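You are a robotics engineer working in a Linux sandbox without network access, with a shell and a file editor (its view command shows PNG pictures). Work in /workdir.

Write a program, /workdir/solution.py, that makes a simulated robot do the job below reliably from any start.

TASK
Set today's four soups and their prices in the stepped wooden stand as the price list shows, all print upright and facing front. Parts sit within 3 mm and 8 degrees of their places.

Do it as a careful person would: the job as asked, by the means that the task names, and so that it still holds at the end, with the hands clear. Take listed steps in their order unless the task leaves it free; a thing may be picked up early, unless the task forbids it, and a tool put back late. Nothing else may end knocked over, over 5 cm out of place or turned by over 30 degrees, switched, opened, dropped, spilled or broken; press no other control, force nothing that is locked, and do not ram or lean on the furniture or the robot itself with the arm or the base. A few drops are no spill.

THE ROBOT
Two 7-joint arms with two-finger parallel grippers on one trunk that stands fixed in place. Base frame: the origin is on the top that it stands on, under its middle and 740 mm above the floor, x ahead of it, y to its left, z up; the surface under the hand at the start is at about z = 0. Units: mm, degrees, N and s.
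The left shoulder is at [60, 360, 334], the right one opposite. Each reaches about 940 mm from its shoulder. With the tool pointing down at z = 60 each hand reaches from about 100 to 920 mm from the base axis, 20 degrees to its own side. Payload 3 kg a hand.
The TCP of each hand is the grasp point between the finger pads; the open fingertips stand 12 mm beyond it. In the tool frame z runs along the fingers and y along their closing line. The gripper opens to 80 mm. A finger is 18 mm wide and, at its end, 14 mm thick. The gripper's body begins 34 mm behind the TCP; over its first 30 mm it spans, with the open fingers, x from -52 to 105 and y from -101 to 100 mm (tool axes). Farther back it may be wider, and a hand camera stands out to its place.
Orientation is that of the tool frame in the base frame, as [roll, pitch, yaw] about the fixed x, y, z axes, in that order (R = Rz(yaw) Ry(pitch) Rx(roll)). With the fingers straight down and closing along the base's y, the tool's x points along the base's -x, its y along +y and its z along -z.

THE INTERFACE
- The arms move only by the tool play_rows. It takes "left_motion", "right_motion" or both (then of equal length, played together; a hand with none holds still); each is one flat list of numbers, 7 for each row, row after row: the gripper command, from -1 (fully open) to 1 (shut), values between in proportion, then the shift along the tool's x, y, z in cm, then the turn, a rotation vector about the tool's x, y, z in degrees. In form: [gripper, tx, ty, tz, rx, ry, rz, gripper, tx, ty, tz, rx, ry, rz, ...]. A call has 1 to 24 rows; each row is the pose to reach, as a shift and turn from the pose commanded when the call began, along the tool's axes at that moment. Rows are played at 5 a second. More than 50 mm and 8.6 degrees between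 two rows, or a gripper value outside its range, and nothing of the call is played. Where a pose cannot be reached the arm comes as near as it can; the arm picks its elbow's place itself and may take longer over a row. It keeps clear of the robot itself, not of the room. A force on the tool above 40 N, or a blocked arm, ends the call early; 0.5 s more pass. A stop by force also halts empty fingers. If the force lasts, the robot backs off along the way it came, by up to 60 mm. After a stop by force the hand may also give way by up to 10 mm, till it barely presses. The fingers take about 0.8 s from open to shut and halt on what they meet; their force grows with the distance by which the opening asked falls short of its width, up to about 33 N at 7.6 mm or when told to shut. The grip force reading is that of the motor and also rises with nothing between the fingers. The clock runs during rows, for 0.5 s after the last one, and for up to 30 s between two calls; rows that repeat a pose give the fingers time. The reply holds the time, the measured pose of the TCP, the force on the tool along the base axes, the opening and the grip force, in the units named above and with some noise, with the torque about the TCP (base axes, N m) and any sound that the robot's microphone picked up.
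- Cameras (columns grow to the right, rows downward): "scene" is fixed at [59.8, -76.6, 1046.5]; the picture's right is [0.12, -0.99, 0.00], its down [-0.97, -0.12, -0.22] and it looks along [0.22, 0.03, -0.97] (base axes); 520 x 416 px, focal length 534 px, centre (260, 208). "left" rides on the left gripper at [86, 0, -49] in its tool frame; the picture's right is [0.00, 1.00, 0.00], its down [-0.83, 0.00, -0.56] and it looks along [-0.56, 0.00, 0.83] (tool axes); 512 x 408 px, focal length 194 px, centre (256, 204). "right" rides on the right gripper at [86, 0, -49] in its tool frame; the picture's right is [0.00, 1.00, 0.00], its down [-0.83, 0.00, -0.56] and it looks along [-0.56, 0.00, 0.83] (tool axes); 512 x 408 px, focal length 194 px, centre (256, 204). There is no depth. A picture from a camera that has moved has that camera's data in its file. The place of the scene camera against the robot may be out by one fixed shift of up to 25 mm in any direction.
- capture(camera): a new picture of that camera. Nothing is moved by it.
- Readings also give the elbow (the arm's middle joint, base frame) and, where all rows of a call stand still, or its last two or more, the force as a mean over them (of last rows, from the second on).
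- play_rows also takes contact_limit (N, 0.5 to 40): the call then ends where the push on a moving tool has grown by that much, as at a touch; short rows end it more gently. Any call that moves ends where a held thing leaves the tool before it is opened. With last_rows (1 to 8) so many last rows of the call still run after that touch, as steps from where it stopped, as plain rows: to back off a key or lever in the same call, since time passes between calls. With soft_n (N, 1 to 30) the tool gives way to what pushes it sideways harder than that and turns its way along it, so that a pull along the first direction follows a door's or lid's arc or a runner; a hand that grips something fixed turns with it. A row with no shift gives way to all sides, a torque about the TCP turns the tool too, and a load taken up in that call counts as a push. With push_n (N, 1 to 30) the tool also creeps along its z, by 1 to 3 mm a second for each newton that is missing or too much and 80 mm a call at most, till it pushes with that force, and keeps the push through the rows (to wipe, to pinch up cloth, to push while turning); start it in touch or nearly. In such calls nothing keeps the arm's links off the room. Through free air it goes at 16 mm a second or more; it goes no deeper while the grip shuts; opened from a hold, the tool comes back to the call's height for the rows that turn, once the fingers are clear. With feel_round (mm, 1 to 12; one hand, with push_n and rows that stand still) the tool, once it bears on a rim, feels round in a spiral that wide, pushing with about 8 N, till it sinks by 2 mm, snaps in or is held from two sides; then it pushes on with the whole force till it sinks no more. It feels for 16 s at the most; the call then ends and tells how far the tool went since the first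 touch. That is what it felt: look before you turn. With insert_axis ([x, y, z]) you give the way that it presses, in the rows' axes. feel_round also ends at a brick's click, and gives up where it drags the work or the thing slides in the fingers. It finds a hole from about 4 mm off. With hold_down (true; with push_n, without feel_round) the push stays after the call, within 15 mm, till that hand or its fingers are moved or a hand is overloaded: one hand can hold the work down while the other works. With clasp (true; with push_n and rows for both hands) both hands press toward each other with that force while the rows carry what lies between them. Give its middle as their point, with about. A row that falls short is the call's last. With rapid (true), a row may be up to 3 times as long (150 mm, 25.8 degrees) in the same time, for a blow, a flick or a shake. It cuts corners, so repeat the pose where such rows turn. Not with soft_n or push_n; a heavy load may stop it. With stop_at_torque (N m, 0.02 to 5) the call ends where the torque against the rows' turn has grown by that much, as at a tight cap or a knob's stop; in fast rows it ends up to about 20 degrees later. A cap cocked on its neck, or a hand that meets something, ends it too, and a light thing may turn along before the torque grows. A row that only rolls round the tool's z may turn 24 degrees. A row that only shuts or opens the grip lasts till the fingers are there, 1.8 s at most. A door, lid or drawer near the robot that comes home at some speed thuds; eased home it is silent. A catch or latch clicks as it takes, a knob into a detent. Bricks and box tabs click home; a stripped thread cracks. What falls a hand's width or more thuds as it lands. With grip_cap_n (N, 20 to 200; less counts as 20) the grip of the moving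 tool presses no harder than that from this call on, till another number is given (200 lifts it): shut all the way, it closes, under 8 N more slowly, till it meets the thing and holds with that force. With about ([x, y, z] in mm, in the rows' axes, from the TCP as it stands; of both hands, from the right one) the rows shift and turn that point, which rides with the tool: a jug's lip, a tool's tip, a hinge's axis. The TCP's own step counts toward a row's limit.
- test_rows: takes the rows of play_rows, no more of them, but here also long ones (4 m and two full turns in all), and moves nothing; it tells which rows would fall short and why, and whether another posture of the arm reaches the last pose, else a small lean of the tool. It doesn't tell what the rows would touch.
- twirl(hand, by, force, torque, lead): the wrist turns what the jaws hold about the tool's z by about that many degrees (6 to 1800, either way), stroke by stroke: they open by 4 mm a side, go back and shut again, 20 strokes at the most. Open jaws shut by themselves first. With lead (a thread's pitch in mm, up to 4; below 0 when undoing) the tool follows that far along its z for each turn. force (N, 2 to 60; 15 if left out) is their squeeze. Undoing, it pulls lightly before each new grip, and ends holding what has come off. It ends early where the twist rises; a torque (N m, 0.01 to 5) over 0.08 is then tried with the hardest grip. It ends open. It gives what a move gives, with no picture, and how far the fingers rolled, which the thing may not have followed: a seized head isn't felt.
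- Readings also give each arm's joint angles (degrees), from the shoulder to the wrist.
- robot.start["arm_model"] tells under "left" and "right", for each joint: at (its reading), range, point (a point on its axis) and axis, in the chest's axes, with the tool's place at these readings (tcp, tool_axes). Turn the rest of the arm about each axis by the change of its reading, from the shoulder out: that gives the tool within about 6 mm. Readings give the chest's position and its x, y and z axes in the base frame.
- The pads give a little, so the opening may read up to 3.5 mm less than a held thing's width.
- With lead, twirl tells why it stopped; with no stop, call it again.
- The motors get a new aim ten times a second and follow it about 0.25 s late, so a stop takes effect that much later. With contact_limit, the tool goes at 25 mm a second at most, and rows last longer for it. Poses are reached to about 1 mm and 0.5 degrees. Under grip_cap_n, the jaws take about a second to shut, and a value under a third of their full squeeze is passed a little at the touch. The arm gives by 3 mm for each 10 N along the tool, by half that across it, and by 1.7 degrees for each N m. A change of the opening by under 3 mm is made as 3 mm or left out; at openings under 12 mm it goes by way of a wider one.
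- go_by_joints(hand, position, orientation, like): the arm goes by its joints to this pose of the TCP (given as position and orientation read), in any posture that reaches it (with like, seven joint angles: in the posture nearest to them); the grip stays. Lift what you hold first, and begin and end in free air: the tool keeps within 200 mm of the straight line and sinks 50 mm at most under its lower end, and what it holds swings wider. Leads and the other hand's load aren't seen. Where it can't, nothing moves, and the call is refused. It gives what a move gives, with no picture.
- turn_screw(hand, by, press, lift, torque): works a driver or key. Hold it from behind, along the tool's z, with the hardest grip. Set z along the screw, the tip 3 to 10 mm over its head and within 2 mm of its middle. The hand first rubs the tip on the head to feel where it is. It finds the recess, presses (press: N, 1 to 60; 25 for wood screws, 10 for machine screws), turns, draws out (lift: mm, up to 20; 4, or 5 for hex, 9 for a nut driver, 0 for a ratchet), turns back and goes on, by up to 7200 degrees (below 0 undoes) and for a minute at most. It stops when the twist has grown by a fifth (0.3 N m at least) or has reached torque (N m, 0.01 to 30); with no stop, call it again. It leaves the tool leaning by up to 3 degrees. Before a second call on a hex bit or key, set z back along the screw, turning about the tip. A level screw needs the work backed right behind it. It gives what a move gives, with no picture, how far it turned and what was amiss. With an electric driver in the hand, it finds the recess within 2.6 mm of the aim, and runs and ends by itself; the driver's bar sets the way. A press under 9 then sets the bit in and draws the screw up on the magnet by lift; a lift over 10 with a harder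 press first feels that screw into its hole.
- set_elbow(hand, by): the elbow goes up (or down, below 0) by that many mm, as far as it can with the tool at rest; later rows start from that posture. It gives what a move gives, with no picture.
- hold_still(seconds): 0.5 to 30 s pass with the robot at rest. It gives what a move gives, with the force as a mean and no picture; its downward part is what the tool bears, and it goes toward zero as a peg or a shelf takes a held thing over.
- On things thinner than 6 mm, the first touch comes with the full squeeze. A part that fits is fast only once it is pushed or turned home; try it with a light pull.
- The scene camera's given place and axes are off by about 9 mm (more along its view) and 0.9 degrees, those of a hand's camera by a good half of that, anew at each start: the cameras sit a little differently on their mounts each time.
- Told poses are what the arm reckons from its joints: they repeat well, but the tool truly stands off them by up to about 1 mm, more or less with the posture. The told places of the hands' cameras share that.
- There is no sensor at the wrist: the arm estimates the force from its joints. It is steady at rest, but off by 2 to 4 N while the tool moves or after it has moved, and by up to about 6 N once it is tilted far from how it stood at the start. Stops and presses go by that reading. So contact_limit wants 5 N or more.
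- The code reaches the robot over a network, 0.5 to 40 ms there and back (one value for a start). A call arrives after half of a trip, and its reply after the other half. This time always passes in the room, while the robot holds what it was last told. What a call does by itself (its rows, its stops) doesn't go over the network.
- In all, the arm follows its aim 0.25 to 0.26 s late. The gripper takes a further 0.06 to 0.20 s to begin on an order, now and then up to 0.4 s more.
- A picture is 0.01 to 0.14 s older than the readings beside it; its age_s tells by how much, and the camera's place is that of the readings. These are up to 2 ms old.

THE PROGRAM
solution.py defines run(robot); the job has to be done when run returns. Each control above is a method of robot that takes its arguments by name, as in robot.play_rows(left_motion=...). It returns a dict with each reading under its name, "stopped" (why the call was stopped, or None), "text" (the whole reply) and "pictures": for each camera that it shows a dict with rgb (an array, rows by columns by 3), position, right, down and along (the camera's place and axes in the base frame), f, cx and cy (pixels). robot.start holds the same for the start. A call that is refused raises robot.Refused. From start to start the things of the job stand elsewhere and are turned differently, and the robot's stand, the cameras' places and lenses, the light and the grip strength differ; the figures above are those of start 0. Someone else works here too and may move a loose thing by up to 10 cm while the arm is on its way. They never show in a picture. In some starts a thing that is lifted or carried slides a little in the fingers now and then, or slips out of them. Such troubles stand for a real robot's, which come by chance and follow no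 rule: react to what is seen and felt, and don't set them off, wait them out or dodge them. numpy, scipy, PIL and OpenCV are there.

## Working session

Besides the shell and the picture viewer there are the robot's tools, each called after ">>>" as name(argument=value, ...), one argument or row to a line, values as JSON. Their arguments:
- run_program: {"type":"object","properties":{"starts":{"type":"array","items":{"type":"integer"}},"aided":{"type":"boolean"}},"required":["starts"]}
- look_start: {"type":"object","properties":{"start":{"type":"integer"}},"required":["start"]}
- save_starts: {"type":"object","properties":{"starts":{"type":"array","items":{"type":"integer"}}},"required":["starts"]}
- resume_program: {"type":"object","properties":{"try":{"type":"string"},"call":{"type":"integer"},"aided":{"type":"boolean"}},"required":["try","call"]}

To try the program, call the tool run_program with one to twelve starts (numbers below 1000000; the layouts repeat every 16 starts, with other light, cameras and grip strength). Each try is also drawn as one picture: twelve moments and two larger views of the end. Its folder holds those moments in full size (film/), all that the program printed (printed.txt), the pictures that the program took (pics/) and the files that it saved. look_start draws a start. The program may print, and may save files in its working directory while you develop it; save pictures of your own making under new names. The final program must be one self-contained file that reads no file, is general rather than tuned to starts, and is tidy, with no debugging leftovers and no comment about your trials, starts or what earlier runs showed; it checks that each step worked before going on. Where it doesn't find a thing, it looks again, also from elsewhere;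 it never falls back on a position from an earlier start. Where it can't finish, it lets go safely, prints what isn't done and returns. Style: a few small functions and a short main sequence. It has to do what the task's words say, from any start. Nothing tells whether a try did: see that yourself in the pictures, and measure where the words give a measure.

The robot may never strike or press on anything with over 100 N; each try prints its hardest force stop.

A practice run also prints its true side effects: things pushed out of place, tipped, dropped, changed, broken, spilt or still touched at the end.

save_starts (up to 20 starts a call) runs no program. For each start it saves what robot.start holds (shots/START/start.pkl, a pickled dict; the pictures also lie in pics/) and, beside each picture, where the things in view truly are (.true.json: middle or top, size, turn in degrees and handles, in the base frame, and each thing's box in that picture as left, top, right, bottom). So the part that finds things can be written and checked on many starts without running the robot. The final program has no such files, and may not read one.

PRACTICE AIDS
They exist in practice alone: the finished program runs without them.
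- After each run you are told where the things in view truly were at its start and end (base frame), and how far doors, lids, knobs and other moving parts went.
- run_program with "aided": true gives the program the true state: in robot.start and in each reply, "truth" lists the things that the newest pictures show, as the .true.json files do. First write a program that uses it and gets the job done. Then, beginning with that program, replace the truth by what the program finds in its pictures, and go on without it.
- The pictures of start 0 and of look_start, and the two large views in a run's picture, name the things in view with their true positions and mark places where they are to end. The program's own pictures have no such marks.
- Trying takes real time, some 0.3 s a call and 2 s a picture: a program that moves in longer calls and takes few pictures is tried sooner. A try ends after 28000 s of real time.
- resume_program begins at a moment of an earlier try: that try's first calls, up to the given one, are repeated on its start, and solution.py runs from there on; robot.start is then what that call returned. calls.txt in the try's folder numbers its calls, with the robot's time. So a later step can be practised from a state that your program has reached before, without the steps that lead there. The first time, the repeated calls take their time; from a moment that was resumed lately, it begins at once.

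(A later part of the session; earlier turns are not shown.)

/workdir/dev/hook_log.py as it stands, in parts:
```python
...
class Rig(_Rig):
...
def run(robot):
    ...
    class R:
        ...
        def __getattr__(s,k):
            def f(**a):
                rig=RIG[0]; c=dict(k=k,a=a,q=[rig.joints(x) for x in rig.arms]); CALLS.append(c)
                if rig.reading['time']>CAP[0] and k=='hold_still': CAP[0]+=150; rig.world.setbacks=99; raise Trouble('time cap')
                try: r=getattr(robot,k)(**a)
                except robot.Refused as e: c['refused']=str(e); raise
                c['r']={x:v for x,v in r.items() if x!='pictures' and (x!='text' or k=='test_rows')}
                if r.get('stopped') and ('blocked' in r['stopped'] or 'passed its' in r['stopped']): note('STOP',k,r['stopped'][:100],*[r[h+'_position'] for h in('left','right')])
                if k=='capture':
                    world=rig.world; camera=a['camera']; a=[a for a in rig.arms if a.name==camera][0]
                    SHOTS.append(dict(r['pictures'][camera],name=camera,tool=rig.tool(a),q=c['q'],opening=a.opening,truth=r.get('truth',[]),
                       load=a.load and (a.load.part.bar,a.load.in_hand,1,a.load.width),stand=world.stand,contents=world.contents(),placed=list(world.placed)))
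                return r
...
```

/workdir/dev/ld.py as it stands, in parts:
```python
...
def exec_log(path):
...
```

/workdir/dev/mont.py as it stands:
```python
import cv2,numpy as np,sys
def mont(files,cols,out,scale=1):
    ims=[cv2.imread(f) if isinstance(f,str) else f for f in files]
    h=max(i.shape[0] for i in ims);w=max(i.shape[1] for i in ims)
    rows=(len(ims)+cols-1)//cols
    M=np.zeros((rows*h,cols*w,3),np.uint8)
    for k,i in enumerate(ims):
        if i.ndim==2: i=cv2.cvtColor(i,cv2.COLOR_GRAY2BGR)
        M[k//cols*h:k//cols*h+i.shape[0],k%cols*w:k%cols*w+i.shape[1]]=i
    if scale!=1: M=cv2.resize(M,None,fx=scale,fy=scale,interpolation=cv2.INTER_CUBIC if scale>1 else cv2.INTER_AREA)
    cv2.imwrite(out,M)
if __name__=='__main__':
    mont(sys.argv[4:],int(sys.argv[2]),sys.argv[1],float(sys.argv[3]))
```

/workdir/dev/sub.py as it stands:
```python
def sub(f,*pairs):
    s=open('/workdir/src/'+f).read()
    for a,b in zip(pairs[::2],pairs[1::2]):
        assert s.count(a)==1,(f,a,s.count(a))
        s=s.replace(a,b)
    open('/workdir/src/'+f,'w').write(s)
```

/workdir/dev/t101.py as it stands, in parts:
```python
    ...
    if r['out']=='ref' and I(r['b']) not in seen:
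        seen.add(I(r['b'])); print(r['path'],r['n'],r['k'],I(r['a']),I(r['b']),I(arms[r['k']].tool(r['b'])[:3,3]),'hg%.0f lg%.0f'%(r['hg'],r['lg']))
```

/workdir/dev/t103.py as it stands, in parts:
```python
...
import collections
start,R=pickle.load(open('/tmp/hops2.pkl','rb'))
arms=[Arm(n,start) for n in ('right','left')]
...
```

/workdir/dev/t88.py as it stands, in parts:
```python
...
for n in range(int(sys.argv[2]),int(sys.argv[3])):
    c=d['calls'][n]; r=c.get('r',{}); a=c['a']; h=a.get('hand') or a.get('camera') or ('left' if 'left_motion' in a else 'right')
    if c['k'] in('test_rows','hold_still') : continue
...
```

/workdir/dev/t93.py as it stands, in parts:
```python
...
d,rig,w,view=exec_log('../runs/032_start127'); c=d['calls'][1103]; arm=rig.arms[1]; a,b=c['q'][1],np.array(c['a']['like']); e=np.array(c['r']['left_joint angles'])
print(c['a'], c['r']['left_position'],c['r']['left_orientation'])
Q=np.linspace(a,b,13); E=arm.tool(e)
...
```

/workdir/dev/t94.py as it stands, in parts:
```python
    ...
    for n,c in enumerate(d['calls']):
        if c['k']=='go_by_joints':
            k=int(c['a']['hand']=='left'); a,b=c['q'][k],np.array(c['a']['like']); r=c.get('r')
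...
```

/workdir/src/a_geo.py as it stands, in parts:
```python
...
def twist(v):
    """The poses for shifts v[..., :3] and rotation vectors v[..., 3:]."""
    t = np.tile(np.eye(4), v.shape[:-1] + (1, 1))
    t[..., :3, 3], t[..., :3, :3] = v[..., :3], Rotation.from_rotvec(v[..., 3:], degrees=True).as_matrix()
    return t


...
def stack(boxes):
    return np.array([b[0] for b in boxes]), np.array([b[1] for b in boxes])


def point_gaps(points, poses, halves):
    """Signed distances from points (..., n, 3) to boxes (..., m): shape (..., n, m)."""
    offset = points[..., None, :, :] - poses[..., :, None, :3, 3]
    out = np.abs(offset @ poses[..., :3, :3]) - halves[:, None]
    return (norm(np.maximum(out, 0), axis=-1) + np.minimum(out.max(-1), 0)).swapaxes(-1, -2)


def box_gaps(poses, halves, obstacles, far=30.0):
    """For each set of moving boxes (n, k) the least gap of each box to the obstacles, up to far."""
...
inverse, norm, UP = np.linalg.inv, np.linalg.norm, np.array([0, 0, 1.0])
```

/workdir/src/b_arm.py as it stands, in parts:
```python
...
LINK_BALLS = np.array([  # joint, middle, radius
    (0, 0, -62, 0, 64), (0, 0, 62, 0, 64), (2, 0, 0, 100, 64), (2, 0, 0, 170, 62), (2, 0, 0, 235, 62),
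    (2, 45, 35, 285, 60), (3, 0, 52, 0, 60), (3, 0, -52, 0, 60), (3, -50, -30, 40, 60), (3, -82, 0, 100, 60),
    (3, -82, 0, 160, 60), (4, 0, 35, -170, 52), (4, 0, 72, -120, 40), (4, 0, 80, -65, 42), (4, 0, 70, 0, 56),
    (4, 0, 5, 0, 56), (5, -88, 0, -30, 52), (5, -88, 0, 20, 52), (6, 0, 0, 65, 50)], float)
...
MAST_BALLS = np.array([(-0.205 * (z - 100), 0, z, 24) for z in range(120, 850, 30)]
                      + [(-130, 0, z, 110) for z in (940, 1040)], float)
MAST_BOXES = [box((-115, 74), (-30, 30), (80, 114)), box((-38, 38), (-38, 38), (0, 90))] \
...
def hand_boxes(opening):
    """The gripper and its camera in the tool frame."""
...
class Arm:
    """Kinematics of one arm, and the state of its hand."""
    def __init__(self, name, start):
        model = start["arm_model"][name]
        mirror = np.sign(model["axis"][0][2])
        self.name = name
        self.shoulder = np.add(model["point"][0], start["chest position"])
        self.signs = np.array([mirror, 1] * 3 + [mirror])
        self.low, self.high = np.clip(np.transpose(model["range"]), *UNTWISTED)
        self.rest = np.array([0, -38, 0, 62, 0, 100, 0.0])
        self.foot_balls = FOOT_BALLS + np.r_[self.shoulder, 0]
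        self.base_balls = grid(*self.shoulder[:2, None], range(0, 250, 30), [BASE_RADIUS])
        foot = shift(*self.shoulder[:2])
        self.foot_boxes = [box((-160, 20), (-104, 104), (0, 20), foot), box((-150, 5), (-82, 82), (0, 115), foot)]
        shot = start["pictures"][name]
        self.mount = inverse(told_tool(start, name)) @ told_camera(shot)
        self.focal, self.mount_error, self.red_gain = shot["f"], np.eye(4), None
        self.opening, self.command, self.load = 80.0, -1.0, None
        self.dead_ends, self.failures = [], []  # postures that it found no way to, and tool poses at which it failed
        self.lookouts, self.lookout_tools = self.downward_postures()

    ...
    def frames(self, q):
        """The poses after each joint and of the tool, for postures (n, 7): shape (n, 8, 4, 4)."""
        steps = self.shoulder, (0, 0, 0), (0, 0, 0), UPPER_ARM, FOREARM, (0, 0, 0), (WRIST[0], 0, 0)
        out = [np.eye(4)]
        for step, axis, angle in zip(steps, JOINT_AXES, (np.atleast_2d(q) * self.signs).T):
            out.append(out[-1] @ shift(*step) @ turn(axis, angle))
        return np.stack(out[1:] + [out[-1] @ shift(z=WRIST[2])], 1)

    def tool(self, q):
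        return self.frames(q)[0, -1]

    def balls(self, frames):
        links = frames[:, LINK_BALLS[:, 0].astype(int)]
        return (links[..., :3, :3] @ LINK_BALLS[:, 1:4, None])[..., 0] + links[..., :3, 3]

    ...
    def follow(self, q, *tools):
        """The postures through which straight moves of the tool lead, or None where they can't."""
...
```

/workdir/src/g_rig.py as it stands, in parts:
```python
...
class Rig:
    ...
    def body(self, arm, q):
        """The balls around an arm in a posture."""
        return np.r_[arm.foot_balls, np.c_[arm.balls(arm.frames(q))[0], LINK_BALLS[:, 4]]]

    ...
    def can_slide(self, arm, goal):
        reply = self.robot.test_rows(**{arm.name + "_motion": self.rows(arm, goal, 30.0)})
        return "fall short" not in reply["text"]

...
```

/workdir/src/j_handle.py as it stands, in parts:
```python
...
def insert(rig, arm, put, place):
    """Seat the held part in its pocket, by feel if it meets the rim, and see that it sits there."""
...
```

```bash
cd /workdir; grep -v 'was refused' runs/032_start125/notes.txt | grep -vE ' (aim|inspect|seated) ' | sed -n '60,260p' | cut -c1-150 | grep -vE 'gripped|insert |take ' | head -110
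```

```text
1269  99 c651 == (1, 0) left [211.9, 476.3] 293.16 0.91
1316 102 c679 wiggled [-0.3, -0.1, 0.1, -0.2, 0.1, 0.2] None
1322 103 c684 relay left [208.4, -284.3, 18.0] [-0.0, -0.0, 1.0] [390.0, -245.0, 18.0] 70.78 23.27
1353 104 c702 set [-0.6, -0.0, -0.6]
1360 105 c708 stands True [-3.1, -1.0, -0.0, 0.0, 0.0, -2.1]
1360 105 c708 == (2, 4) right [392.8, -246.7] 119.78 1.0
1403 109 c743 == (2, 3) right [222.9, -137.6] 218.0 1.0
1442 112 c772 felt [1.6, 0.8, 0.7, 0.1, 0.2, -0.4] stopped in row 4 (right hand): it sank and bears again, or is held from two side
1447 113 c777 relay right [454.3, -14.3, 18.0] [0.0, -0.0, 1.0] [425.0, -175.0, 18.0] 102.05 12.05
1475 114 c794 set [0.1, 0.1, -0.1]
1482 115 c800 stands True [0.4, -1.3, -0.0, 0.0, -0.0, 2.8]
1482 115 c800 == (2, 2) right [423.9, -174.3] 56.25 1.0
1518 118 c825 felt [0.4, 0.4, 0.1, 0.2, -0.0, -0.1] stopped in row 4 (right hand): it sank and bears again, or is held from two side
1523 119 c830 relay left [428.7, 367.8, 18.0] [0.0, 0.0, 1.0] [425.0, -280.0, 18.0] 146.32 21.5
1563 120 c852 set [-0.4, 0.2, 0.2]
1572 120 c862 !!NoWay no free way for the left arm [149, -161, 414] work/fill_next/relay/set_down/look/travel
1575 121 c865 stands True [-0.5, -1.9, -0.0, -0.0, -0.0, -0.2]
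1575 121 c865 == (2, 0) right [426.9, -280.4] 47.69 0.94
1629 124 c894 felt [-0.2, 1.1, -0.4, -0.1, -1.0, 1.7] None
1632 124 c895 wiggled [-1.0, 0.9, -0.4, -0.1, -1.0, 2.0] None
1637 125 c900 relay left [307.9, -316.5, 18.0] [0.0, -0.0, 1.0] [320.0, -315.0, 18.0] 25.98 24.31
1675 126 c919 set [-0.4, 0.8, 0.0]
1681 127 c925 stands True [-0.6, -0.4, -0.0, 0.0, 0.0, -0.4]
1681 127 c925 == (3, 4) right [320.7, -315.0] 240.27 1.0
1737 130 c954 felt [0.9, 1.4, -0.2, -0.4, 0.4, 0.8] None
1742 131 c959 relay left [-2.2, -112.6, 18.0] [0.0, 0.0, 1.0] [180.0, -140.0, 18.0] 136.46 21.19
1762 132 c970 !!NoWay the left arm cannot go down here [-2, -115, 153] run/work/fill_next/relay/take/lower
1762 132 c970 relay left [-2.2, -112.6, 18.0] [0.0, 0.0, 1.0] [180.0, -140.0, 18.0] 161.36 23.04
1780 132 c975 !!NoWay no free way for the left arm [-2, -115, 153] fill_next/relay/take/visit/travel
1780 132 c975 relay left [-2.2, -112.6, 18.0] [0.0, 0.0, 1.0] [180.0, -140.0, 18.0] 168.27 22.33
1797 132 c980 !!NoWay no free way for the left arm [-2, -115, 153] fill_next/relay/take/visit/travel
1797 132 c980 relay left [-2.2, -112.6, 18.0] [0.0, 0.0, 1.0] [180.0, -140.0, 18.0] 172.49 22.62
1818 132 c987 !!NoWay no free way for the left arm [52, -104, 143] fill_next/relay/take/visit/travel
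1818 132 c987 relay left [-2.2, -112.6, 18.0] [0.0, 0.0, 1.0] [180.0, -140.0, 18.0] 105.78 25.61
1836 132 c994 !!NoWay no free way for the left arm [52, -104, 143] fill_next/relay/take/visit/travel
1836 132 c994 relay left [-2.2, -112.6, 18.0] [0.0, 0.0, 1.0] [180.0, -140.0, 18.0] 170.39 21.54
1862 133 c1001 !!NoWay the left arm cannot go down here [-1, -110, 150] run/work/fill_next/relay/take/lower
1862 133 c1001 relay left [-2.2, -112.6, 18.0] [0.0, 0.0, 1.0] [180.0, -140.0, 18.0] 177.05 21.51
1884 133 c1009 !!NoWay no free way for the left arm [125, -104, 160] fill_next/relay/take/visit/travel
1884 133 c1009 relay left [-2.2, -112.6, 18.0] [0.0, 0.0, 1.0] [180.0, -140.0, 18.0] 179.74 24.13
1903 133 c1016 !!NoWay no free way for the left arm [116, -83, 155] fill_next/relay/take/visit/travel
2047 144 c1070 !!NoWay the right arm took another posture [-80, -264, 752] cover/look/travel/rest/travel/hop
2058 145 c1077 !!NoWay no free way for the left arm [394, -154, 216] look_around/look_around/survey/cover/look/travel
2074 146 c1080 survey parts 7 placed 14 matched 4 of 4 clutter 40 unread 0 lying cpu 623
2074 146 c1080 relay left [-2.2, -112.7, 18.0] [0.0, 0.0, 1.0] [180.0, -140.0, 18.0] 144.62 20.31
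2115 146 c1088 !!NoWay no free way for the left arm [270, -64, 206] fill_next/relay/take/visit/travel
2115 146 c1088 relay left [-2.2, -112.7, 18.0] [0.0, 0.0, 1.0] [180.0, -140.0, 18.0] 220.8 21.97
2148 147 c1097 !!NoWay the left arm cannot go down here [2, -118, 57] run/work/fill_next/relay/take/lower
2150 147 c1098 relay left [-2.2, -112.7, 18.0] [0.0, 0.0, 1.0] [180.0, -140.0, 18.0] 188.26 20.22
2171 147 c1105 !!NoWay no free way for the left arm [190, -126, 213] fill_next/relay/take/visit/travel
2171 147 c1105 relay left [-2.2, -112.7, 18.0] [0.0, 0.0, 1.0] [180.0, -140.0, 18.0] 257.93 20.82
2193 147 c1112 !!NoWay no free way for the left arm [286, -54, 225] fill_next/relay/take/visit/travel
2193 147 c1112 relay left [-2.2, -112.7, 18.0] [0.0, 0.0, 1.0] [180.0, -140.0, 18.0] 165.7 22.23
2219 148 c1119 !!NoWay the left arm cannot go down here [-4, -116, 155] run/work/fill_next/relay/take/lower
2219 148 c1119 relay left [-2.2, -112.7, 18.0] [0.0, 0.0, 1.0] [180.0, -140.0, 18.0] 199.25 21.61
2247 149 c1126 !!NoWay the left arm cannot go down here [-3, -114, 146] run/work/fill_next/relay/take/lower
2247 149 c1126 relay left [-2.2, -112.7, 18.0] [0.0, 0.0, 1.0] [180.0, -140.0, 18.0] 176.34 22.6
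2277 150 c1134 !!NoWay the left arm cannot go down here [2, -111, 152] run/work/fill_next/relay/take/lower
2277 150 c1134 relay left [-2.2, -112.7, 18.0] [0.0, 0.0, 1.0] [180.0, -140.0, 18.0] 190.99 22.14
2307 151 c1143 !!NoWay the left arm cannot go down here [-1, -118, 58] run/work/fill_next/relay/take/lower
2455 163 c1206 survey parts 7 placed 14 matched 4 of 4 clutter 39 unread 0 lying cpu 855
2455 163 c1206 relay left [-1.9, -112.7, 18.0] [0.0, 0.0, 1.0] [180.0, -140.0, 18.0] 240.04 21.31
2489 163 c1212 !!NoWay no free way for the left arm [312, 34, 224] fill_next/relay/take/visit/travel
2489 163 c1212 relay left [-1.9, -112.7, 18.0] [0.0, 0.0, 1.0] [180.0, -140.0, 18.0] 264.07 23.0
2512 163 c1220 !!NoWay no free way for the left arm [271, 22, 242] fill_next/relay/take/visit/travel
2512 163 c1220 relay left [-1.9, -112.7, 18.0] [0.0, 0.0, 1.0] [180.0, -140.0, 18.0] 191.78 20.05
2539 164 c1227 !!NoWay the left arm cannot go down here [-5, -115, 158] run/work/fill_next/relay/take/lower
2539 164 c1227 relay left [-1.9, -112.7, 18.0] [0.0, 0.0, 1.0] [180.0, -140.0, 18.0] 226.69 43.34
2557 164 c1232 !!NoWay no free way for the left arm [-5, -115, 158] fill_next/relay/take/visit/travel
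2557 164 c1232 relay left [-1.9, -112.7, 18.0] [0.0, 0.0, 1.0] [180.0, -140.0, 18.0] 195.57 23.2
2587 165 c1241 !!NoWay the left arm cannot go down here [103, -138, 74] run/work/fill_next/relay/take/lower
2589 165 c1242 relay left [-1.9, -112.7, 18.0] [0.0, 0.0, 1.0] [180.0, -140.0, 18.0] 209.29 20.99
2610 165 c1250 !!NoWay no free way for the left arm [130, -135, 171] fill_next/relay/take/visit/travel
2610 165 c1250 relay left [-1.9, -112.7, 18.0] [0.0, 0.0, 1.0] [180.0, -140.0, 18.0] 210.5 23.12
2633 165 c1258 !!NoWay no free way for the left arm [47, -116, 158] fill_next/relay/take/visit/travel
2633 165 c1258 relay left [-1.9, -112.7, 18.0] [0.0, 0.0, 1.0] [180.0, -140.0, 18.0] 130.25 32.91
2661 166 c1265 !!NoWay the left arm cannot go down here [-1, -110, 144] run/work/fill_next/relay/take/lower
2780 178 c1318 survey parts 7 placed 14 matched 4 of 4 clutter 40 unread 0 lying cpu 1085
2780 178 c1318 relay left [-2.5, -113.6, 18.0] [0.0, 0.0, 1.0] [180.0, -140.0, 18.0] 229.18 23.2
2824 179 c1325 !!NoWay the left arm cannot go down here [111, -129, 63] run/work/fill_next/relay/take/lower
2825 179 c1326 relay left [-2.5, -113.6, 18.0] [0.0, 0.0, 1.0] [180.0, -140.0, 18.0] 232.17 21.84
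2845 180 c1331 !!NoWay the left arm cannot go down here [102, -118, 157] run/work/fill_next/relay/take/lower
2845 180 c1331 relay left [-2.5, -113.6, 18.0] [0.0, 0.0, 1.0] [180.0, -140.0, 18.0] 241.44 20.78
2866 180 c1339 !!NoWay no free way for the left arm [64, -101, 152] fill_next/relay/take/visit/travel
2866 180 c1339 relay left [-2.5, -113.6, 18.0] [0.0, 0.0, 1.0] [180.0, -140.0, 18.0] 210.83 21.26
2890 181 c1346 !!NoWay the left arm cannot go down here [107, -132, 71] run/work/fill_next/relay/take/lower
2892 181 c1347 relay left [-2.5, -113.6, 18.0] [0.0, 0.0, 1.0] [180.0, -140.0, 18.0] 223.1 21.38
2943 182 c1368 set [0.1, 0.3, 1.1]
2949 183 c1374 stands True [-1.5, -1.9, -0.0, 0.0, 0.0, 2.4]
2956 184 c1378 == (3, 3) right [179.9, -137.1] 237.05 1.0
2999 187 c1409 felt [-0.5, -0.2, -0.5, -0.1, -0.6, -0.2] stopped in row 4 (right hand): it sank and bears again, or is held from two side
3003 188 c1414 relay left [303.0, -47.7, 18.0] [-0.0, 0.0, 1.0] [355.0, -105.0, 18.0] 85.78 21.09
3038 189 c1433 set [-0.9, -0.0, -0.4]
3044 190 c1439 stands True [-0.5, 0.0, -0.0, -0.0, -0.0, -2.5]
3044 190 c1439 == (3, 2) right [354.6, -104.7] 142.9 0.99
3086 194 c1473 == (3, 1) right [438.7, -61.5] 67.2 1.0
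3120 197 c1500 felt [-0.7, 0.5, -0.2, 0.0, -0.8, 0.4] stopped in row 4 (right hand): it sank and bears again, or is held from two side
3124 198 c1505 == (3, 0) left [487.8, 500.8] 132.85 0.93
3161 201 c1535 felt [0.5, 0.5, -0.2, -0.2, 0.2, -0.3] stopped in row 4 (left hand): it sank and bears again, or is held from two sides
3164 201 c1536 wiggled [0.2, 0.3, -0.4, -0.2, 0.4, -0.2] None
3290 214 c1592 survey parts 3 placed 18 matched 0 of 0 clutter 37 unread 0 lying cpu 1268
```

View /workdir/runs/032_start125/film.png

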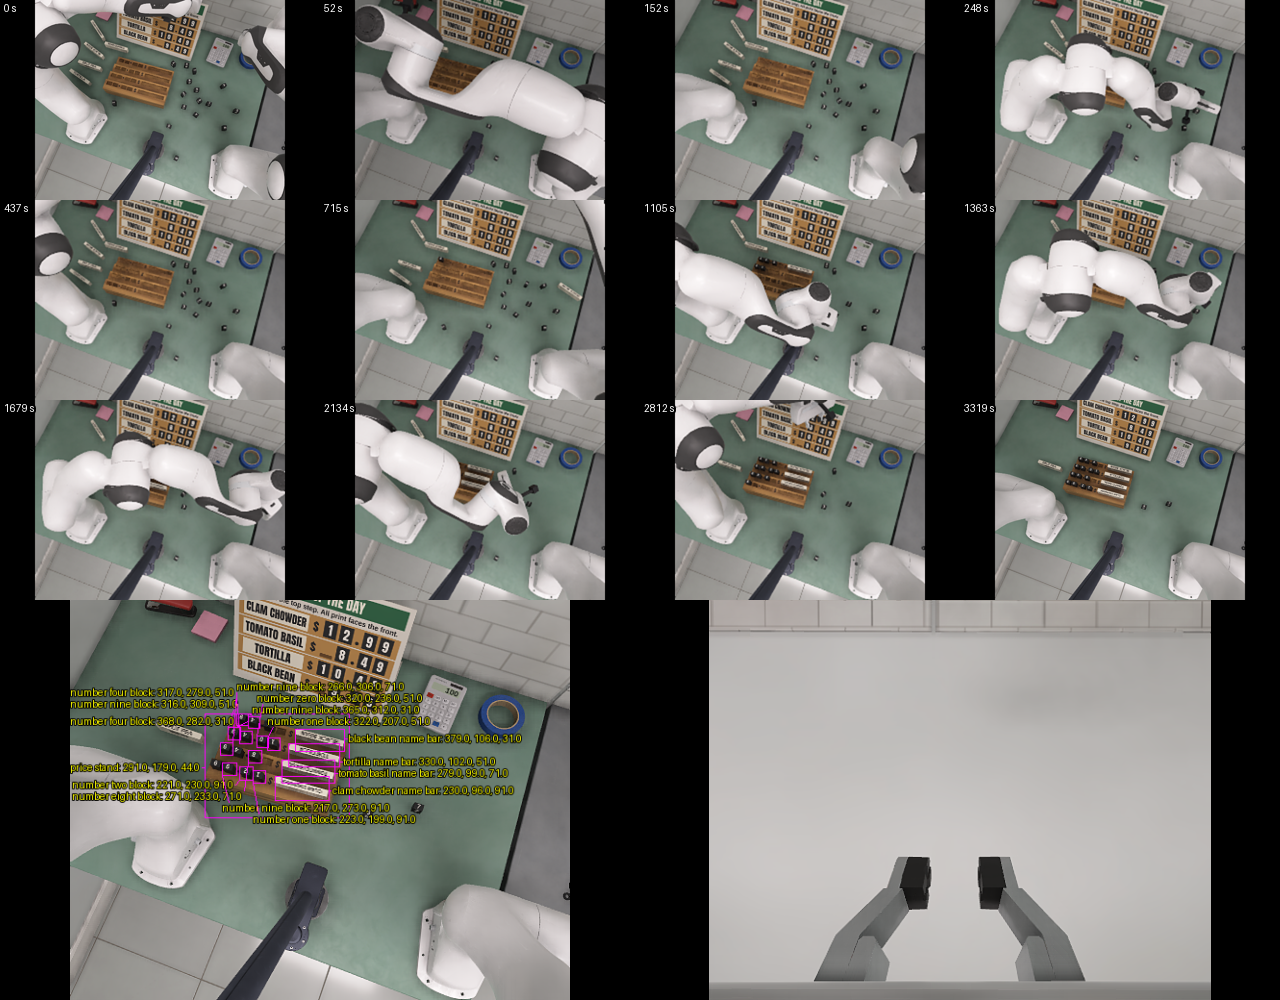

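```bash
cd /workdir/dev; cat > t104.py <<'E'
from ld import *
d,rig,w,view=exec_log('/workdir/runs/032_start125')
I=lambda v:str(np.round(v).astype(int).tolist()).replace(' ','')
arm=rig.arms[1]
def parts(q,o):
    f=arm.frames(q); mid=arm.balls(f)[0]; r=LINK_BALLS[:,4]
    g=(norm(mid[:,None]-MAST_BALLS[:,:3],axis=2)-MAST_BALLS[:,3]-r[:,None]); i=g.min(1).argmin()
    H=stack(hand_boxes(40)); P=f[:,-1:]@H[0]
    hm=(point_gaps(MAST_BALLS[:,:3],P,H[1])[0]-MAST_BALLS[:,3:]).min(0)
    hb=box_gaps(P,H[1],stack(MAST_BOXES),99.)[0]
    ob=rig.arms[0].base_balls; ho=(point_gaps(ob[:,:3],P,H[1])[0]-ob[:,3:]).min(0)
    return 'link-mast %d(b%d) hand-mast %d(%d) hand-mastbox %d(%d) hand-base %d(%d)'%(g.min(),i,hm.min(),hm.argmin(),hb.min(),hb.argmin(),ho.min(),ho.argmin())
last=None
for n,c in enumerate(d['calls'][955:1370],955):
    if c['k']=='test_rows' and 'fall short' in c['r']['text']:
        rows=np.reshape(c['a']['left_motion'],(-1,7)); q=c['q'][1]; T=arm.tool(q)@twist(np.r_[rows[-1,1:4]*10,rows[-1,4:]])
        p=arm.follow(q,T)
        print(n,'T',I(q),I(T[:3,3]),c['r']['text'][:150].replace('\n',' '),'|',p is not None and parts(p[-1],None))
    if c['k']=='go_by_joints' and c['a']['hand']=='left' and c['a']['position'][0]<130 and c['a']['position'][2]<200:
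        s=I(c['a']['like'])
        if s!=last: print(n,'REF' if 'refused' in c else 'ok ',s,I(c['a']['position']),parts(np.array(c['a']['like']),None))
        last=s
E
python t104.py 2>&1 | cut -c1-300 | awk 'NR<=45'
```

```text
964 ok  [2,35,79,139,-50,47,-154] [108,-113,153] link-mast 109(b18) hand-mast 49(9) hand-mastbox 64(1) hand-base 44(8)
969 T [14,52,84,136,-65,60,-144] [-2,-116,55] left hand would fall short: row 3, 4 (row 3: the arm would meet the robot's body; short by 12.0 mm and 0.0 degrees; no clear posture reaches the last  | link-mast 42(b17) hand-mast 23(9) hand-mastbox 19(6) hand-base 55(8)
971 REF [28,39,75,131,-41,57,-135] [-51,-114,154] link-mast 31(b15) hand-mast 42(6) hand-mastbox 62(0) hand-base 54(8)
976 REF [19,28,74,137,-27,45,-159] [3,-112,155] link-mast 55(b15) hand-mast 39(6) hand-mastbox 75(0) hand-base 36(8)
981 REF [22,31,76,135,-43,52,-132] [-5,-110,152] link-mast 36(b15) hand-mast 37(6) hand-mastbox 64(0) hand-base 44(8)
982 ok  [18,31,74,135,-44,54,-129] [52,-104,143] link-mast 72(b15) hand-mast 48(6) hand-mastbox 54(0) hand-base 37(8)
983 REF [22,31,76,135,-43,52,-132] [-5,-110,152] link-mast 36(b15) hand-mast 37(6) hand-mastbox 64(0) hand-base 44(8)
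984 ok  [18,31,74,135,-44,54,-129] [53,-104,143] link-mast 72(b18) hand-mast 48(6) hand-mastbox 54(0) hand-base 38(8)
985 REF [22,31,76,135,-43,52,-132] [-5,-110,152] link-mast 36(b15) hand-mast 37(6) hand-mastbox 64(0) hand-base 44(8)
986 REF [26,22,70,134,-37,60,-132] [45,-91,157] link-mast 43(b15) hand-mast 35(6) hand-mastbox 59(1) hand-base 46(8)
988 REF [24,25,71,139,-39,39,-148] [-2,-118,145] link-mast 33(b15) hand-mast 31(9) hand-mastbox 69(1) hand-base 44(8)
989 REF [21,26,73,136,-42,52,-137] [43,-107,151] link-mast 55(b15) hand-mast 43(9) hand-mastbox 67(0) hand-base 40(8)
990 ok  [18,31,74,135,-44,54,-129] [52,-103,142] link-mast 71(b18) hand-mast 47(6) hand-mastbox 53(0) hand-base 38(8)
991 REF [24,25,71,139,-39,39,-148] [-2,-118,145] link-mast 33(b15) hand-mast 31(9) hand-mastbox 69(1) hand-base 44(8)
992 ok  [18,31,74,135,-44,54,-129] [52,-103,142] link-mast 71(b18) hand-mast 47(6) hand-mastbox 53(0) hand-base 38(8)
993 REF [24,25,71,139,-39,39,-148] [-2,-118,145] link-mast 33(b15) hand-mast 31(9) hand-mastbox 69(1) hand-base 44(8)
995 ok  [4,28,77,140,-45,42,-168] [108,-108,150] link-mast 103(b18) hand-mast 40(5) hand-mastbox 52(1) hand-base 49(8)
1000 T [13,56,85,137,-69,64,-153] [0,-111,52] left hand would fall short: row 2, 3, 4 (row 2: the arm would meet the robot's body; short by 12.0 mm and 0.0 degrees; no clear posture reaches the la | link-mast 36(b17) hand-mast 6(9) hand-mastbox 7(5) hand-base 60(9)
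1002 REF [17,37,80,137,-49,51,-119] [-3,-113,156] link-mast 47(b15) hand-mast 37(6) hand-mastbox 56(0) hand-base 44(8)
1003 ok  [15,21,76,132,-53,58,-128] [119,-137,196] link-mast 88(b15) hand-mast 79(9) hand-mastbox 99(0) hand-base 25(8)
1004 REF [17,37,80,137,-49,51,-119] [-3,-113,156] link-mast 47(b15) hand-mast 37(6) hand-mastbox 56(0) hand-base 44(8)
1005 ok  [16,24,73,135,-53,60,-124] [124,-104,160] link-mast 88(b16) hand-mast 66(9) hand-mastbox 78(1) hand-base 51(8)
1006 REF [17,37,80,137,-49,51,-119] [-3,-113,156] link-mast 47(b15) hand-mast 37(6) hand-mastbox 56(0) hand-base 44(8)
1007 ok  [16,23,73,135,-53,59,-124] [125,-104,160] link-mast 87(b16) hand-mast 66(9) hand-mastbox 78(6) hand-base 51(8)
1008 REF [17,37,80,137,-49,51,-119] [-3,-113,156] link-mast 47(b15) hand-mast 37(6) hand-mastbox 56(0) hand-base 44(8)
1010 REF [27,24,68,135,-21,46,-144] [0,-113,152] link-mast 47(b15) hand-mast 45(6) hand-mastbox 59(0) hand-base 34(8)
1012 ok  [18,19,70,137,-40,58,-136] [115,-83,155] link-mast 85(b15) hand-mast 50(9) hand-mastbox 51(1) hand-base 62(8)
1013 REF [27,24,68,135,-21,46,-144] [0,-113,152] link-mast 47(b15) hand-mast 45(6) hand-mastbox 59(0) hand-base 34(8)
1014 ok  [17,19,70,137,-40,58,-136] [116,-83,155] link-mast 85(b15) hand-mast 50(9) hand-mastbox 51(1) hand-base 62(8)
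1015 REF [27,24,68,135,-21,46,-144] [0,-113,152] link-mast 47(b15) hand-mast 45(6) hand-mastbox 59(0) hand-base 34(8)
1082 REF [32,13,58,141,-35,49,-88] [84,-73,136] link-mast 46(b15) hand-mast 30(9) hand-mastbox 22(0) hand-base 60(9)
1084 REF [22,26,73,139,-40,40,-132] [-1,-116,148] link-mast 35(b15) hand-mast 37(9) hand-mastbox 61(0) hand-base 44(8)
1087 REF [23,23,67,139,-43,42,-128] [46,-114,138] link-mast 54(b15) hand-mast 46(9) hand-mastbox 60(2) hand-base 38(8)
1089 ok  [16,20,66,135,-20,46,-193] [113,-114,156] link-mast 125(b15) hand-mast 57(4) hand-mastbox 62(1) hand-base 35(8)
1096 T [22,64,71,129,-70,62,-165] [0,-116,30] left hand would fall short: row 1 (row 1: the arm would meet the robot's body; short by 8.0 mm and 0.0 degrees; another posture of the arm reaches the | link-mast 63(b15) hand-mast 16(9) hand-mastbox 12(5) hand-base 26(9)
1099 REF [13,28,79,141,-35,38,-147] [2,-110,159] link-mast 47(b15) hand-mast 28(9) hand-mastbox 61(0) hand-base 47(8)
1104 REF [20,19,70,137,-43,54,-142] [91,-100,157] link-mast 67(b15) hand-mast 39(9) hand-mastbox 66(1) hand-base 42(8)
1107 REF [22,9,66,144,-18,30,-162] [68,-117,162] link-mast 61(b15) hand-mast 34(9) hand-mastbox 76(1) hand-base 39(8)
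1108 REF [21,6,65,146,-8,26,-164] [82,-117,166] link-mast 67(b15) hand-mast 45(9) hand-mastbox 80(2) hand-base 44(8)
1110 REF [24,8,64,147,-7,21,-164] [53,-117,157] link-mast 48(b15) hand-mast 31(9) hand-mastbox 70(4) hand-base 43(8)
1113 ok  [18,21,67,135,-31,49,-174] [107,-114,155] link-mast 109(b15) hand-mast 53(5) hand-mastbox 61(1) hand-base 33(8)
1118 T [18,77,91,129,-76,90,-149] [-3,-117,57] left hand would fall short: row 1, 2, 3, 4 (row 1: the arm would meet the robot's body; short by 23.0 mm and 0.0 degrees; another posture of the arm r | False
1120 ok  [10,26,73,138,-41,46,-178] [107,-112,147] link-mast 108(b18) hand-mast 41(5) hand-mastbox 54(3) hand-base 40(8)
1125 T [16,74,89,133,-78,83,-159] [-2,-115,49] left hand would fall short: row 1, 2, 3, 4 (row 1: the arm would meet the robot's body; short by 23.0 mm and 0.0 degrees; no clear posture reaches the | False
1127 ok  [13,68,85,132,-77,81,-159] [45,-110,127] link-mast 63(b18) hand-mast 2(9) hand-mastbox 44(4) hand-base 44(9)
```

```bash
cd /workdir/dev; cat > t105.py <<'E'
from ld import *
start,R=pickle.load(open('/tmp/hops2.pkl','rb'))
arms=[Arm(n,start) for n in ('right','left')]
I=lambda v:str(np.round(v).astype(int).tolist()).replace(' ','')
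L=[]
for r in R:
    arm=arms[r['k']]; q=np.linspace(r['a'],r['b'],15); f=arm.frames(q); mid=arm.balls(f)
    g=(norm(mid[:,:,None]-MAST_BALLS[:-2,:3],axis=3)-MAST_BALLS[:-2,3]-LINK_BALLS[:,4,None]).min(2)
    i,b=np.unravel_index(g.argmin(),g.shape)
    L.append((g.min(),r,b,mid[i,b],i,q[i]))
L.sort(key=lambda x:x[0]); seen=set()
for g,r,b,p,i,q in L[:400]:
    key=(r['k'],I(p/25),r['out'])
    if key in seen or g>75: continue
    seen.add(key); print('%.0f'%g,r['path'],r['n'],r['k'],r['out'],'b%d'%b,I(p),i,I(q),'hg%.0f'%r['hg'])
E
python t105.py 2>&1 | cut -c1-200 | awk 'NR<=70'
```

```text
-9 121 212 1 ok b13 [-137,32,532] 0 [28,8,106,118,38,161,-38] hg30
-8 121 210 1 slow b14 [-185,43,714] 0 [-21,13,158,97,54,174,-55] hg30
-7 121 211 1 ok b13 [-139,33,536] 14 [25,6,109,118,37,161,-40] hg30
-4 121 193 1 ref b11 [-39,61,474] 7 [49,62,104,134,54,136,-80] hg19
4 121 213 1 ok b14 [-160,61,589] 2 [75,-26,51,128,12,143,-28] hg30
7 121 195 1 ref b11 [-40,73,487] 8 [47,57,104,134,61,140,-37] hg30
7 121 192 1 ref b10 [4,50,456] 9 [51,68,99,144,65,150,-45] hg30
8 121 206 1 ref b11 [-49,77,497] 8 [48,55,104,133,64,151,-19] hg30
9 121 204 1 ref b10 [-12,65,483] 9 [51,60,99,144,61,142,26] hg30
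9 121 208 1 ref b15 [-75,83,299] 12 [34,37,80,156,68,140,-16] hg30
15 121 209 1 other b13 [-149,70,638] 14 [40,40,123,105,54,148,-22] hg30
19 125 1231 1 ref b15 [9,-82,329] 7 [26,57,79,132,-68,80,-128] hg15
21 121 194 1 ref b11 [-19,71,509] 7 [43,57,109,132,63,154,-17] hg30
22 t96 940 0 ok b14 [43,-39,359] 0 [43,-8,37,158,10,29,-111] hg30
24 125 1233 1 ref b15 [20,-70,382] 14 [21,39,82,134,-79,80,-131] hg15
27 125 1228 1 ref b16 [-22,-96,394] 0 [13,82,93,137,-88,87,-127] hg15
27 125 1234 1 ok b16 [-22,-96,394] 0 [13,82,93,137,-88,87,-127] hg15
28 121 205 1 ref b11 [-35,91,522] 7 [42,51,109,134,63,154,-36] hg30
30 t99 178 1 unk b14 [-99,107,442] 6 [129,-21,6,158,-8,71,-71] hg30
31 112 35 0 ok b14 [4,-30,609] 0 [121,-25,-25,129,-28,94,-71] hg30
32 120 834 0 ok b13 [22,-6,477] 14 [26,-9,55,142,10,43,-126] hg30
32 t99 175 1 ok b14 [-86,111,444] 8 [129,-24,5,160,-7,79,-78] hg30
33 121 1225 0 ok b14 [50,65,308] 0 [54,20,29,139,17,-11,-34] hg30
33 t97 254 0 ok b14 [60,-36,337] 0 [60,1,18,150,-25,23,-108] hg30
33 t96 673 1 ref b15 [64,-30,330] 14 [98,10,-8,142,-13,10,25] hg29
34 t96 1885 0 ok b14 [32,-56,434] 14 [96,-21,-10,163,43,13,74] hg30
34 125 988 1 ref b15 [54,-48,351] 14 [24,25,71,139,-39,39,-148] hg30
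34 121 338 0 ok b14 [63,-4,358] 7 [10,12,71,143,-31,57,-153] hg13
34 t96 654 0 ok b13 [-25,43,666] 0 [110,-3,-17,112,28,94,-194] hg28
34 125 1192 0 ok b16 [-113,-108,544] 7 [108,-48,13,157,-20,98,22] hg30
35 t97 244 0 ok b14 [61,-39,335] 14 [88,1,-10,151,-24,21,-114] hg30
35 124 154 1 ref b7 [45,43,427] 14 [91,57,-27,64,-6,87,63] hg30
36 120 824 0 ok b14 [64,14,360] 14 [29,7,50,144,-9,32,-111] hg30
36 t98 1000 0 ok b16 [59,23,356] 0 [57,-5,24,157,-41,37,-89] hg30
36 125 981 1 ref b15 [43,-65,367] 14 [22,31,76,135,-43,52,-132] hg19
37 t98 1001 0 ok b14 [25,-82,388] 0 [62,-18,22,157,-27,45,-103] hg30
37 t96 1800 0 ok b14 [60,38,359] 0 [71,7,9,141,-2,33,1] hg30
38 127 814 0 ok b14 [64,-24,360] 0 [-7,12,86,148,-23,33,-130] hg30
38 121 207 1 ref b11 [-47,105,535] 7 [41,45,110,134,63,154,-37] hg30
38 113 452 1 ref b15 [47,-65,359] 14 [64,12,29,135,-11,41,-147] hg6
38 t98 86 1 ref b15 [76,5,317] 14 [107,9,-19,148,26,17,-122] hg21
38 112 112 0 ref b16 [-49,-109,517] 3 [76,-62,26,164,-63,85,34] hg30
38 t98 2198 0 ok b14 [55,28,403] 0 [44,-2,37,143,5,51,-165] hg30
38 121 348 0 ok b14 [64,16,371] 14 [8,20,74,140,-24,51,-151] hg30
39 113 398 0 ok b14 [76,21,309] 14 [66,13,11,143,-7,12,-37] hg30
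39 124 837 1 ref b15 [64,-28,363] 14 [37,9,54,142,-30,35,-133] hg25
39 127 874 0 ok b14 [56,-48,365] 2 [64,-8,14,159,6,29,-108] hg30
40 121 1149 0 ok b14 [62,1,395] 0 [49,-5,30,147,-4,25,-125] hg30
40 t96 1973 0 ok b14 [45,-24,465] 6 [76,-18,5,152,18,43,-66] hg30
40 t96 208 0 ok b14 [30,-87,366] 0 [81,-13,1,162,-10,70,-37] hg30
41 121 180 1 ok b16 [-130,102,461] 0 [127,-39,0,164,0,86,-151] hg30
41 110 125 0 ok b14 [50,-78,317] 0 [60,-1,18,160,-16,-2,-9] hg29
41 125 1002 1 ref b17 [-5,-109,337] 0 [13,56,85,137,-69,64,-153] hg-2
41 125 1003 1 ok b17 [-5,-109,337] 0 [13,56,85,137,-69,64,-153] hg-2
42 121 256 0 unk b14 [67,-38,347] 0 [102,-1,-24,151,-26,55,-8] hg30
42 121 253 0 ok b14 [68,-39,348] 14 [107,-1,-30,151,-26,55,-8] hg30
43 107 1356 0 other b14 [72,4,357] 0 [86,1,-8,152,25,6,69] hg30
43 125 1265 1 ok b18 [-1,-110,285] 0 [13,53,83,137,-67,60,-142] hg14
43 127 864 0 ok b14 [48,-72,360] 14 [66,-11,13,163,5,28,-120] hg30
43 119 143 0 unk b14 [69,30,360] 0 [82,6,-3,138,-22,44,88] hg30
43 t99 831 0 ok b14 [69,5,378] 14 [16,-8,62,153,29,40,-138] hg30
44 112 66 0 ok b14 [36,-75,413] 0 [77,-19,4,158,-14,46,58] hg30
44 t96 676 1 ref b15 [71,-28,355] 14 [95,6,-6,142,-13,18,10] hg30
44 t99 179 1 ok b14 [-128,119,555] 0 [129,-29,10,147,-6,76,-64] hg30
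44 125 1253 1 ref b15 [54,-62,369] 14 [27,22,68,136,-18,46,-132] hg21
44 119 284 0 unk b14 [19,-45,581] 10 [76,-28,8,135,-26,99,-62] hg30
45 t96 679 1 ref b15 [76,-39,319] 14 [88,13,1,140,-23,9,32] hg27
45 107 1888 1 ok b16 [68,14,366] 14 [113,-17,-32,165,-34,49,-48] hg30
45 125 855 1 ref b7 [73,31,366] 14 [85,68,-22,50,-5,66,-99] hg30
45 119 115 0 ok b16 [-50,-111,588] 13 [95,-56,14,152,-4,119,23] hg30
```

```bash
cd /workdir/dev; python - <<'E'
import sys; sys.path.insert(0,'.')
from sub import sub
sub('b_arm.py','''        return (links[..., :3, :3] @ LINK_BALLS[:, 1:4, None])[..., 0] + links[..., :3, 3]''','''        return (links[..., :3, :3] @ self.middles[..., None])[..., 0] + links[..., :3, 3]''',
'''        self.signs = np.array([mirror, 1] * 3 + [mirror])
''','''        self.signs = np.array([mirror, 1] * 3 + [mirror])
        self.middles = LINK_BALLS[:, 1:4] * (1, mirror, 1)
''')
E
python t97.py 2>&1 | tail -1; python t105.py 2>&1 | cut -c1-200 | grep -v '^-*[0-9]* 121 [12]\(9\|0\|1\)[0-9] ' | awk 'NR<=48'
```

```text
  tilt=np.degrees(np.arccos(-f[:,-1,2,2]))
-55 125 1231 1 ref b14 [-30,-18,332] 7 [26,57,79,132,-68,80,-128] hg15
-44 125 1228 1 ref b14 [-32,-28,364] 13 [26,49,80,130,-61,78,-133] hg15
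-39 t96 673 1 ref b14 [-9,-15,321] 14 [98,10,-8,142,-13,10,25] hg29
-35 125 988 1 ref b14 [-8,-6,351] 14 [24,25,71,139,-39,39,-148] hg30
-32 125 1230 1 ref b14 [-8,-15,365] 14 [20,53,86,132,-79,83,-128] hg15
-30 t96 676 1 ref b14 [-2,-15,346] 14 [95,6,-6,142,-13,18,10] hg30
-30 t96 679 1 ref b14 [6,-15,306] 14 [88,13,1,140,-23,9,32] hg27
-27 113 452 1 ref b13 [-29,-11,411] 14 [64,12,29,135,-11,41,-147] hg6
-23 125 1253 1 ref b14 [-17,-39,381] 14 [27,22,68,136,-18,46,-132] hg21
-22 125 1002 1 ref b14 [3,-10,367] 14 [17,37,80,137,-49,51,-119] hg-2
-21 125 1010 1 ref b14 [-12,-39,375] 14 [27,24,68,135,-21,46,-144] hg30
-16 125 1087 1 ref b14 [15,-7,345] 14 [23,23,67,139,-43,42,-128] hg30
-14 124 838 1 ref b14 [4,4,408] 14 [32,-13,54,146,-6,46,-141] hg25
-12 t97 888 1 ref b14 [24,-18,311] 13 [61,15,26,139,-31,39,-92] hg25
-12 119 56 1 ref b14 [17,34,310] 14 [103,4,-17,159,23,-8,-9] hg29
-12 124 836 1 ref b14 [17,-15,349] 14 [37,12,51,140,-25,44,-140] hg25
-12 124 839 1 ref b14 [-12,-43,421] 14 [33,3,58,134,-18,76,-144] hg25
-11 125 1210 1 ref b14 [13,-17,369] 14 [18,28,76,135,-50,57,-143] hg30
-9 120 649 1 ref b14 [8,33,372] 14 [58,-6,30,150,-21,52,-83] hg30
-8 120 656 1 ok b14 [20,-15,349] 7 [68,6,18,145,-4,40,-116] hg21
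-6 124 841 1 ok b14 [11,-18,403] 0 [16,-9,69,141,-11,64,-159] hg26
-6 125 982 1 ok b14 [21,-10,358] 4 [15,46,81,136,-59,59,-139] hg19
-5 125 1255 1 ok b14 [14,-30,374] 14 [22,18,68,138,-21,42,-150] hg21
-5 t96 680 1 ref b14 [27,10,331] 14 [84,5,1,146,-22,13,35] hg30
-5 125 1108 1 ref b14 [21,-5,364] 14 [21,6,65,146,-8,26,-164] hg30
-5 124 840 1 unk b14 [12,-17,404] 14 [19,-8,67,141,-11,64,-159] hg25
-4 121 1441 1 ok b14 [38,8,289] 0 [61,14,21,148,-8,-7,30] hg25
-2 t97 891 1 ok b14 [10,34,401] 0 [56,-12,30,149,-23,76,-85] hg30
-1 120 652 1 ok b14 [35,2,324] 14 [60,9,25,144,-27,36,-73] hg30
1 123 1043 1 ok b14 [21,-43,345] 14 [66,10,20,141,3,19,-25] hg28
3 121 1437 1 ok b14 [45,14,286] 14 [62,14,19,148,-14,-6,35] hg19
3 t97 1023 1 stop b14 [45,14,286] 14 [62,14,19,148,-14,-6,35] hg21
6 117 95 1 unk b14 [45,-6,301] 0 [44,17,38,147,-3,-20,-8] hg30
6 125 1379 1 ok b14 [27,-52,303] 0 [62,18,23,140,6,10,-22] hg30
8 127 138 1 ok b14 [35,44,304] 0 [88,5,-6,156,-3,-7,-15] hg30
10 120 661 1 ok b14 [15,-29,449] 0 [67,-7,19,143,18,56,-158] hg29
11 113 454 1 unk b14 [23,-50,360] 0 [58,10,28,137,-8,34,-160] hg6
12 125 1235 1 ok b14 [40,-5,359] 9 [14,20,73,139,-43,48,-159] hg20
12 113 166 1 ok b14 [43,-34,314] 14 [79,12,4,145,15,29,65] hg21
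12 124 138 1 unk b14 [44,-33,314] 0 [77,12,6,145,14,29,66] hg20
13 121 670 1 ok b14 [50,16,302] 14 [70,10,11,147,-25,14,-128] hg30
13 125 1128 1 ok b14 [42,-23,344] 3 [14,59,81,133,-66,75,-163] hg-0
14 t97 207 1 ok b14 [15,74,319] 14 [105,-4,-17,168,35,-19,-13] hg30
16 127 135 1 unk b14 [41,49,303] 14 [87,5,-7,156,-8,-7,-12] hg30
16 125 1005 1 ok b14 [34,-29,388] 0 [15,20,76,132,-52,58,-129] hg2
17 t97 211 1 ok b14 [33,54,339] 1 [92,-5,-8,165,32,-15,-11] hg30
17 124 178 1 ok b14 [60,-15,280] 14 [45,22,34,145,-3,-18,-179] hg30
17 113 455 1 ok b14 [45,-38,326] 0 [59,14,24,139,-11,36,-145] hg23
```

```bash
cd /workdir/dev; cat > t106.py <<'E'
from ld import *
import collections
start,R=pickle.load(open('/tmp/hops2.pkl','rb'))
class RR: pass
RR.start=start
rig=Rig(RR); arms=rig.arms
I=lambda v:str(np.round(v).astype(int).tolist()).replace(' ','')
seen=set(); n=0
for r in R:
    if r['out']=='ref' and r['lg']>10 and r['q2']>-45:
        n+=1
        if I(r['b']) in seen: continue
        seen.add(I(r['b'])); arm=arms[r['k']]; o=arms[1-r['k']]
        q=np.linspace(r['a'],r['b'],12); f=arm.frames(q); mid=arm.balls(f); B=np.r_[rig.body(o,r['o']),MAST_BALLS,arm.foot_balls]
        g=norm(mid[:,5:,None]-B[:,:3],axis=3)-B[:,3]-LINK_BALLS[5:,4,None]; i,b,j=np.unravel_index(g.argmin(),g.shape)
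        print(r['path'],r['n'],r['k'],I(r['a']),I(r['b']),I(arm.tool(r['b'])[:3,3]),'hg%.0f lg%.0f'%(r['hg'],r['lg']),'ball',b+5,'vs',I(B[j]),'%.0f'%g.min(),'at',i)
print(n)
E
python t106.py 2>&1 | cut -c1-200 | awk 'NR<=48'
```

```text
112 118 0 [118,-13,20,163,-14,63,52] [102,-45,56,166,-51,131,97] [33,-222,471] hg24 lg24 ball 14 vs [60,-360,259,68] 108 at 11
115 468 0 [-8,32,67,91,-40,68,-8] [-46,53,87,170,-52,24,-50] [106,-28,160] hg30 lg13 ball 14 vs [60,-360,259,68] 77 at 11
115 469 0 [-8,32,67,91,-40,68,-8] [-45,52,87,167,-52,26,-48] [127,-22,152] hg30 lg27 ball 14 vs [60,-360,259,68] 92 at 11
115 470 0 [-8,32,67,91,-40,68,-8] [-44,52,87,168,-51,25,-48] [124,-22,153] hg30 lg26 ball 14 vs [60,-360,259,68] 91 at 11
119 249 1 [-40,-32,-2,165,22,75,-150] [17,-17,14,156,19,95,17] [192,211,230] hg30 lg46 ball 15 vs [60,360,259,68] 180 at 0
124 680 1 [77,18,-6,140,-34,-15,24] [55,2,13,118,-30,62,-131] [335,-132,334] hg30 lg69 ball 14 vs [-29,0,240,24] 74 at 0
124 681 1 [77,18,-6,140,-34,-15,24] [35,-15,10,120,-16,73,-200] [438,48,449] hg30 lg57 ball 14 vs [-29,0,240,24] 74 at 0
124 682 1 [77,18,-6,140,-34,-15,24] [39,-5,5,114,-39,68,-175] [525,44,435] hg30 lg70 ball 14 vs [-29,0,240,24] 74 at 0
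124 683 1 [77,18,-6,140,-34,-15,24] [33,-12,10,120,-23,65,-150] [481,46,442] hg30 lg70 ball 14 vs [-29,0,240,24] 74 at 0
125 598 0 [5,33,75,140,-46,31,-197] [9,-29,39,120,-11,74,-72] [377,-26,505] hg30 lg54 ball 14 vs [-41,0,300,24] 58 at 0
127 749 0 [0,-4,-12,140,8,101,-173] [17,-10,8,163,-41,47,-37] [365,-289,143] hg30 lg56 ball 14 vs [60,-360,259,68] 127 at 11
127 1101 1 [-74,18,87,136,-49,100,-200] [-64,-19,70,127,-36,84,-175] [498,432,376] hg30 lg41 ball 6 vs [-102,0,600,24] 204 at 11
t98 1344 1 [70,50,-10,73,-51,28,-101] [77,58,-19,66,-6,36,48] [450,-381,148] hg30 lg69 ball 13 vs [61,-298,334,64] 87 at 11
t99 1431 0 [60,-21,6,158,-13,63,-205] [30,4,23,147,9,81,8] [185,-135,153] hg30 lg52 ball 14 vs [-59,0,390,24] 106 at 0
15
```

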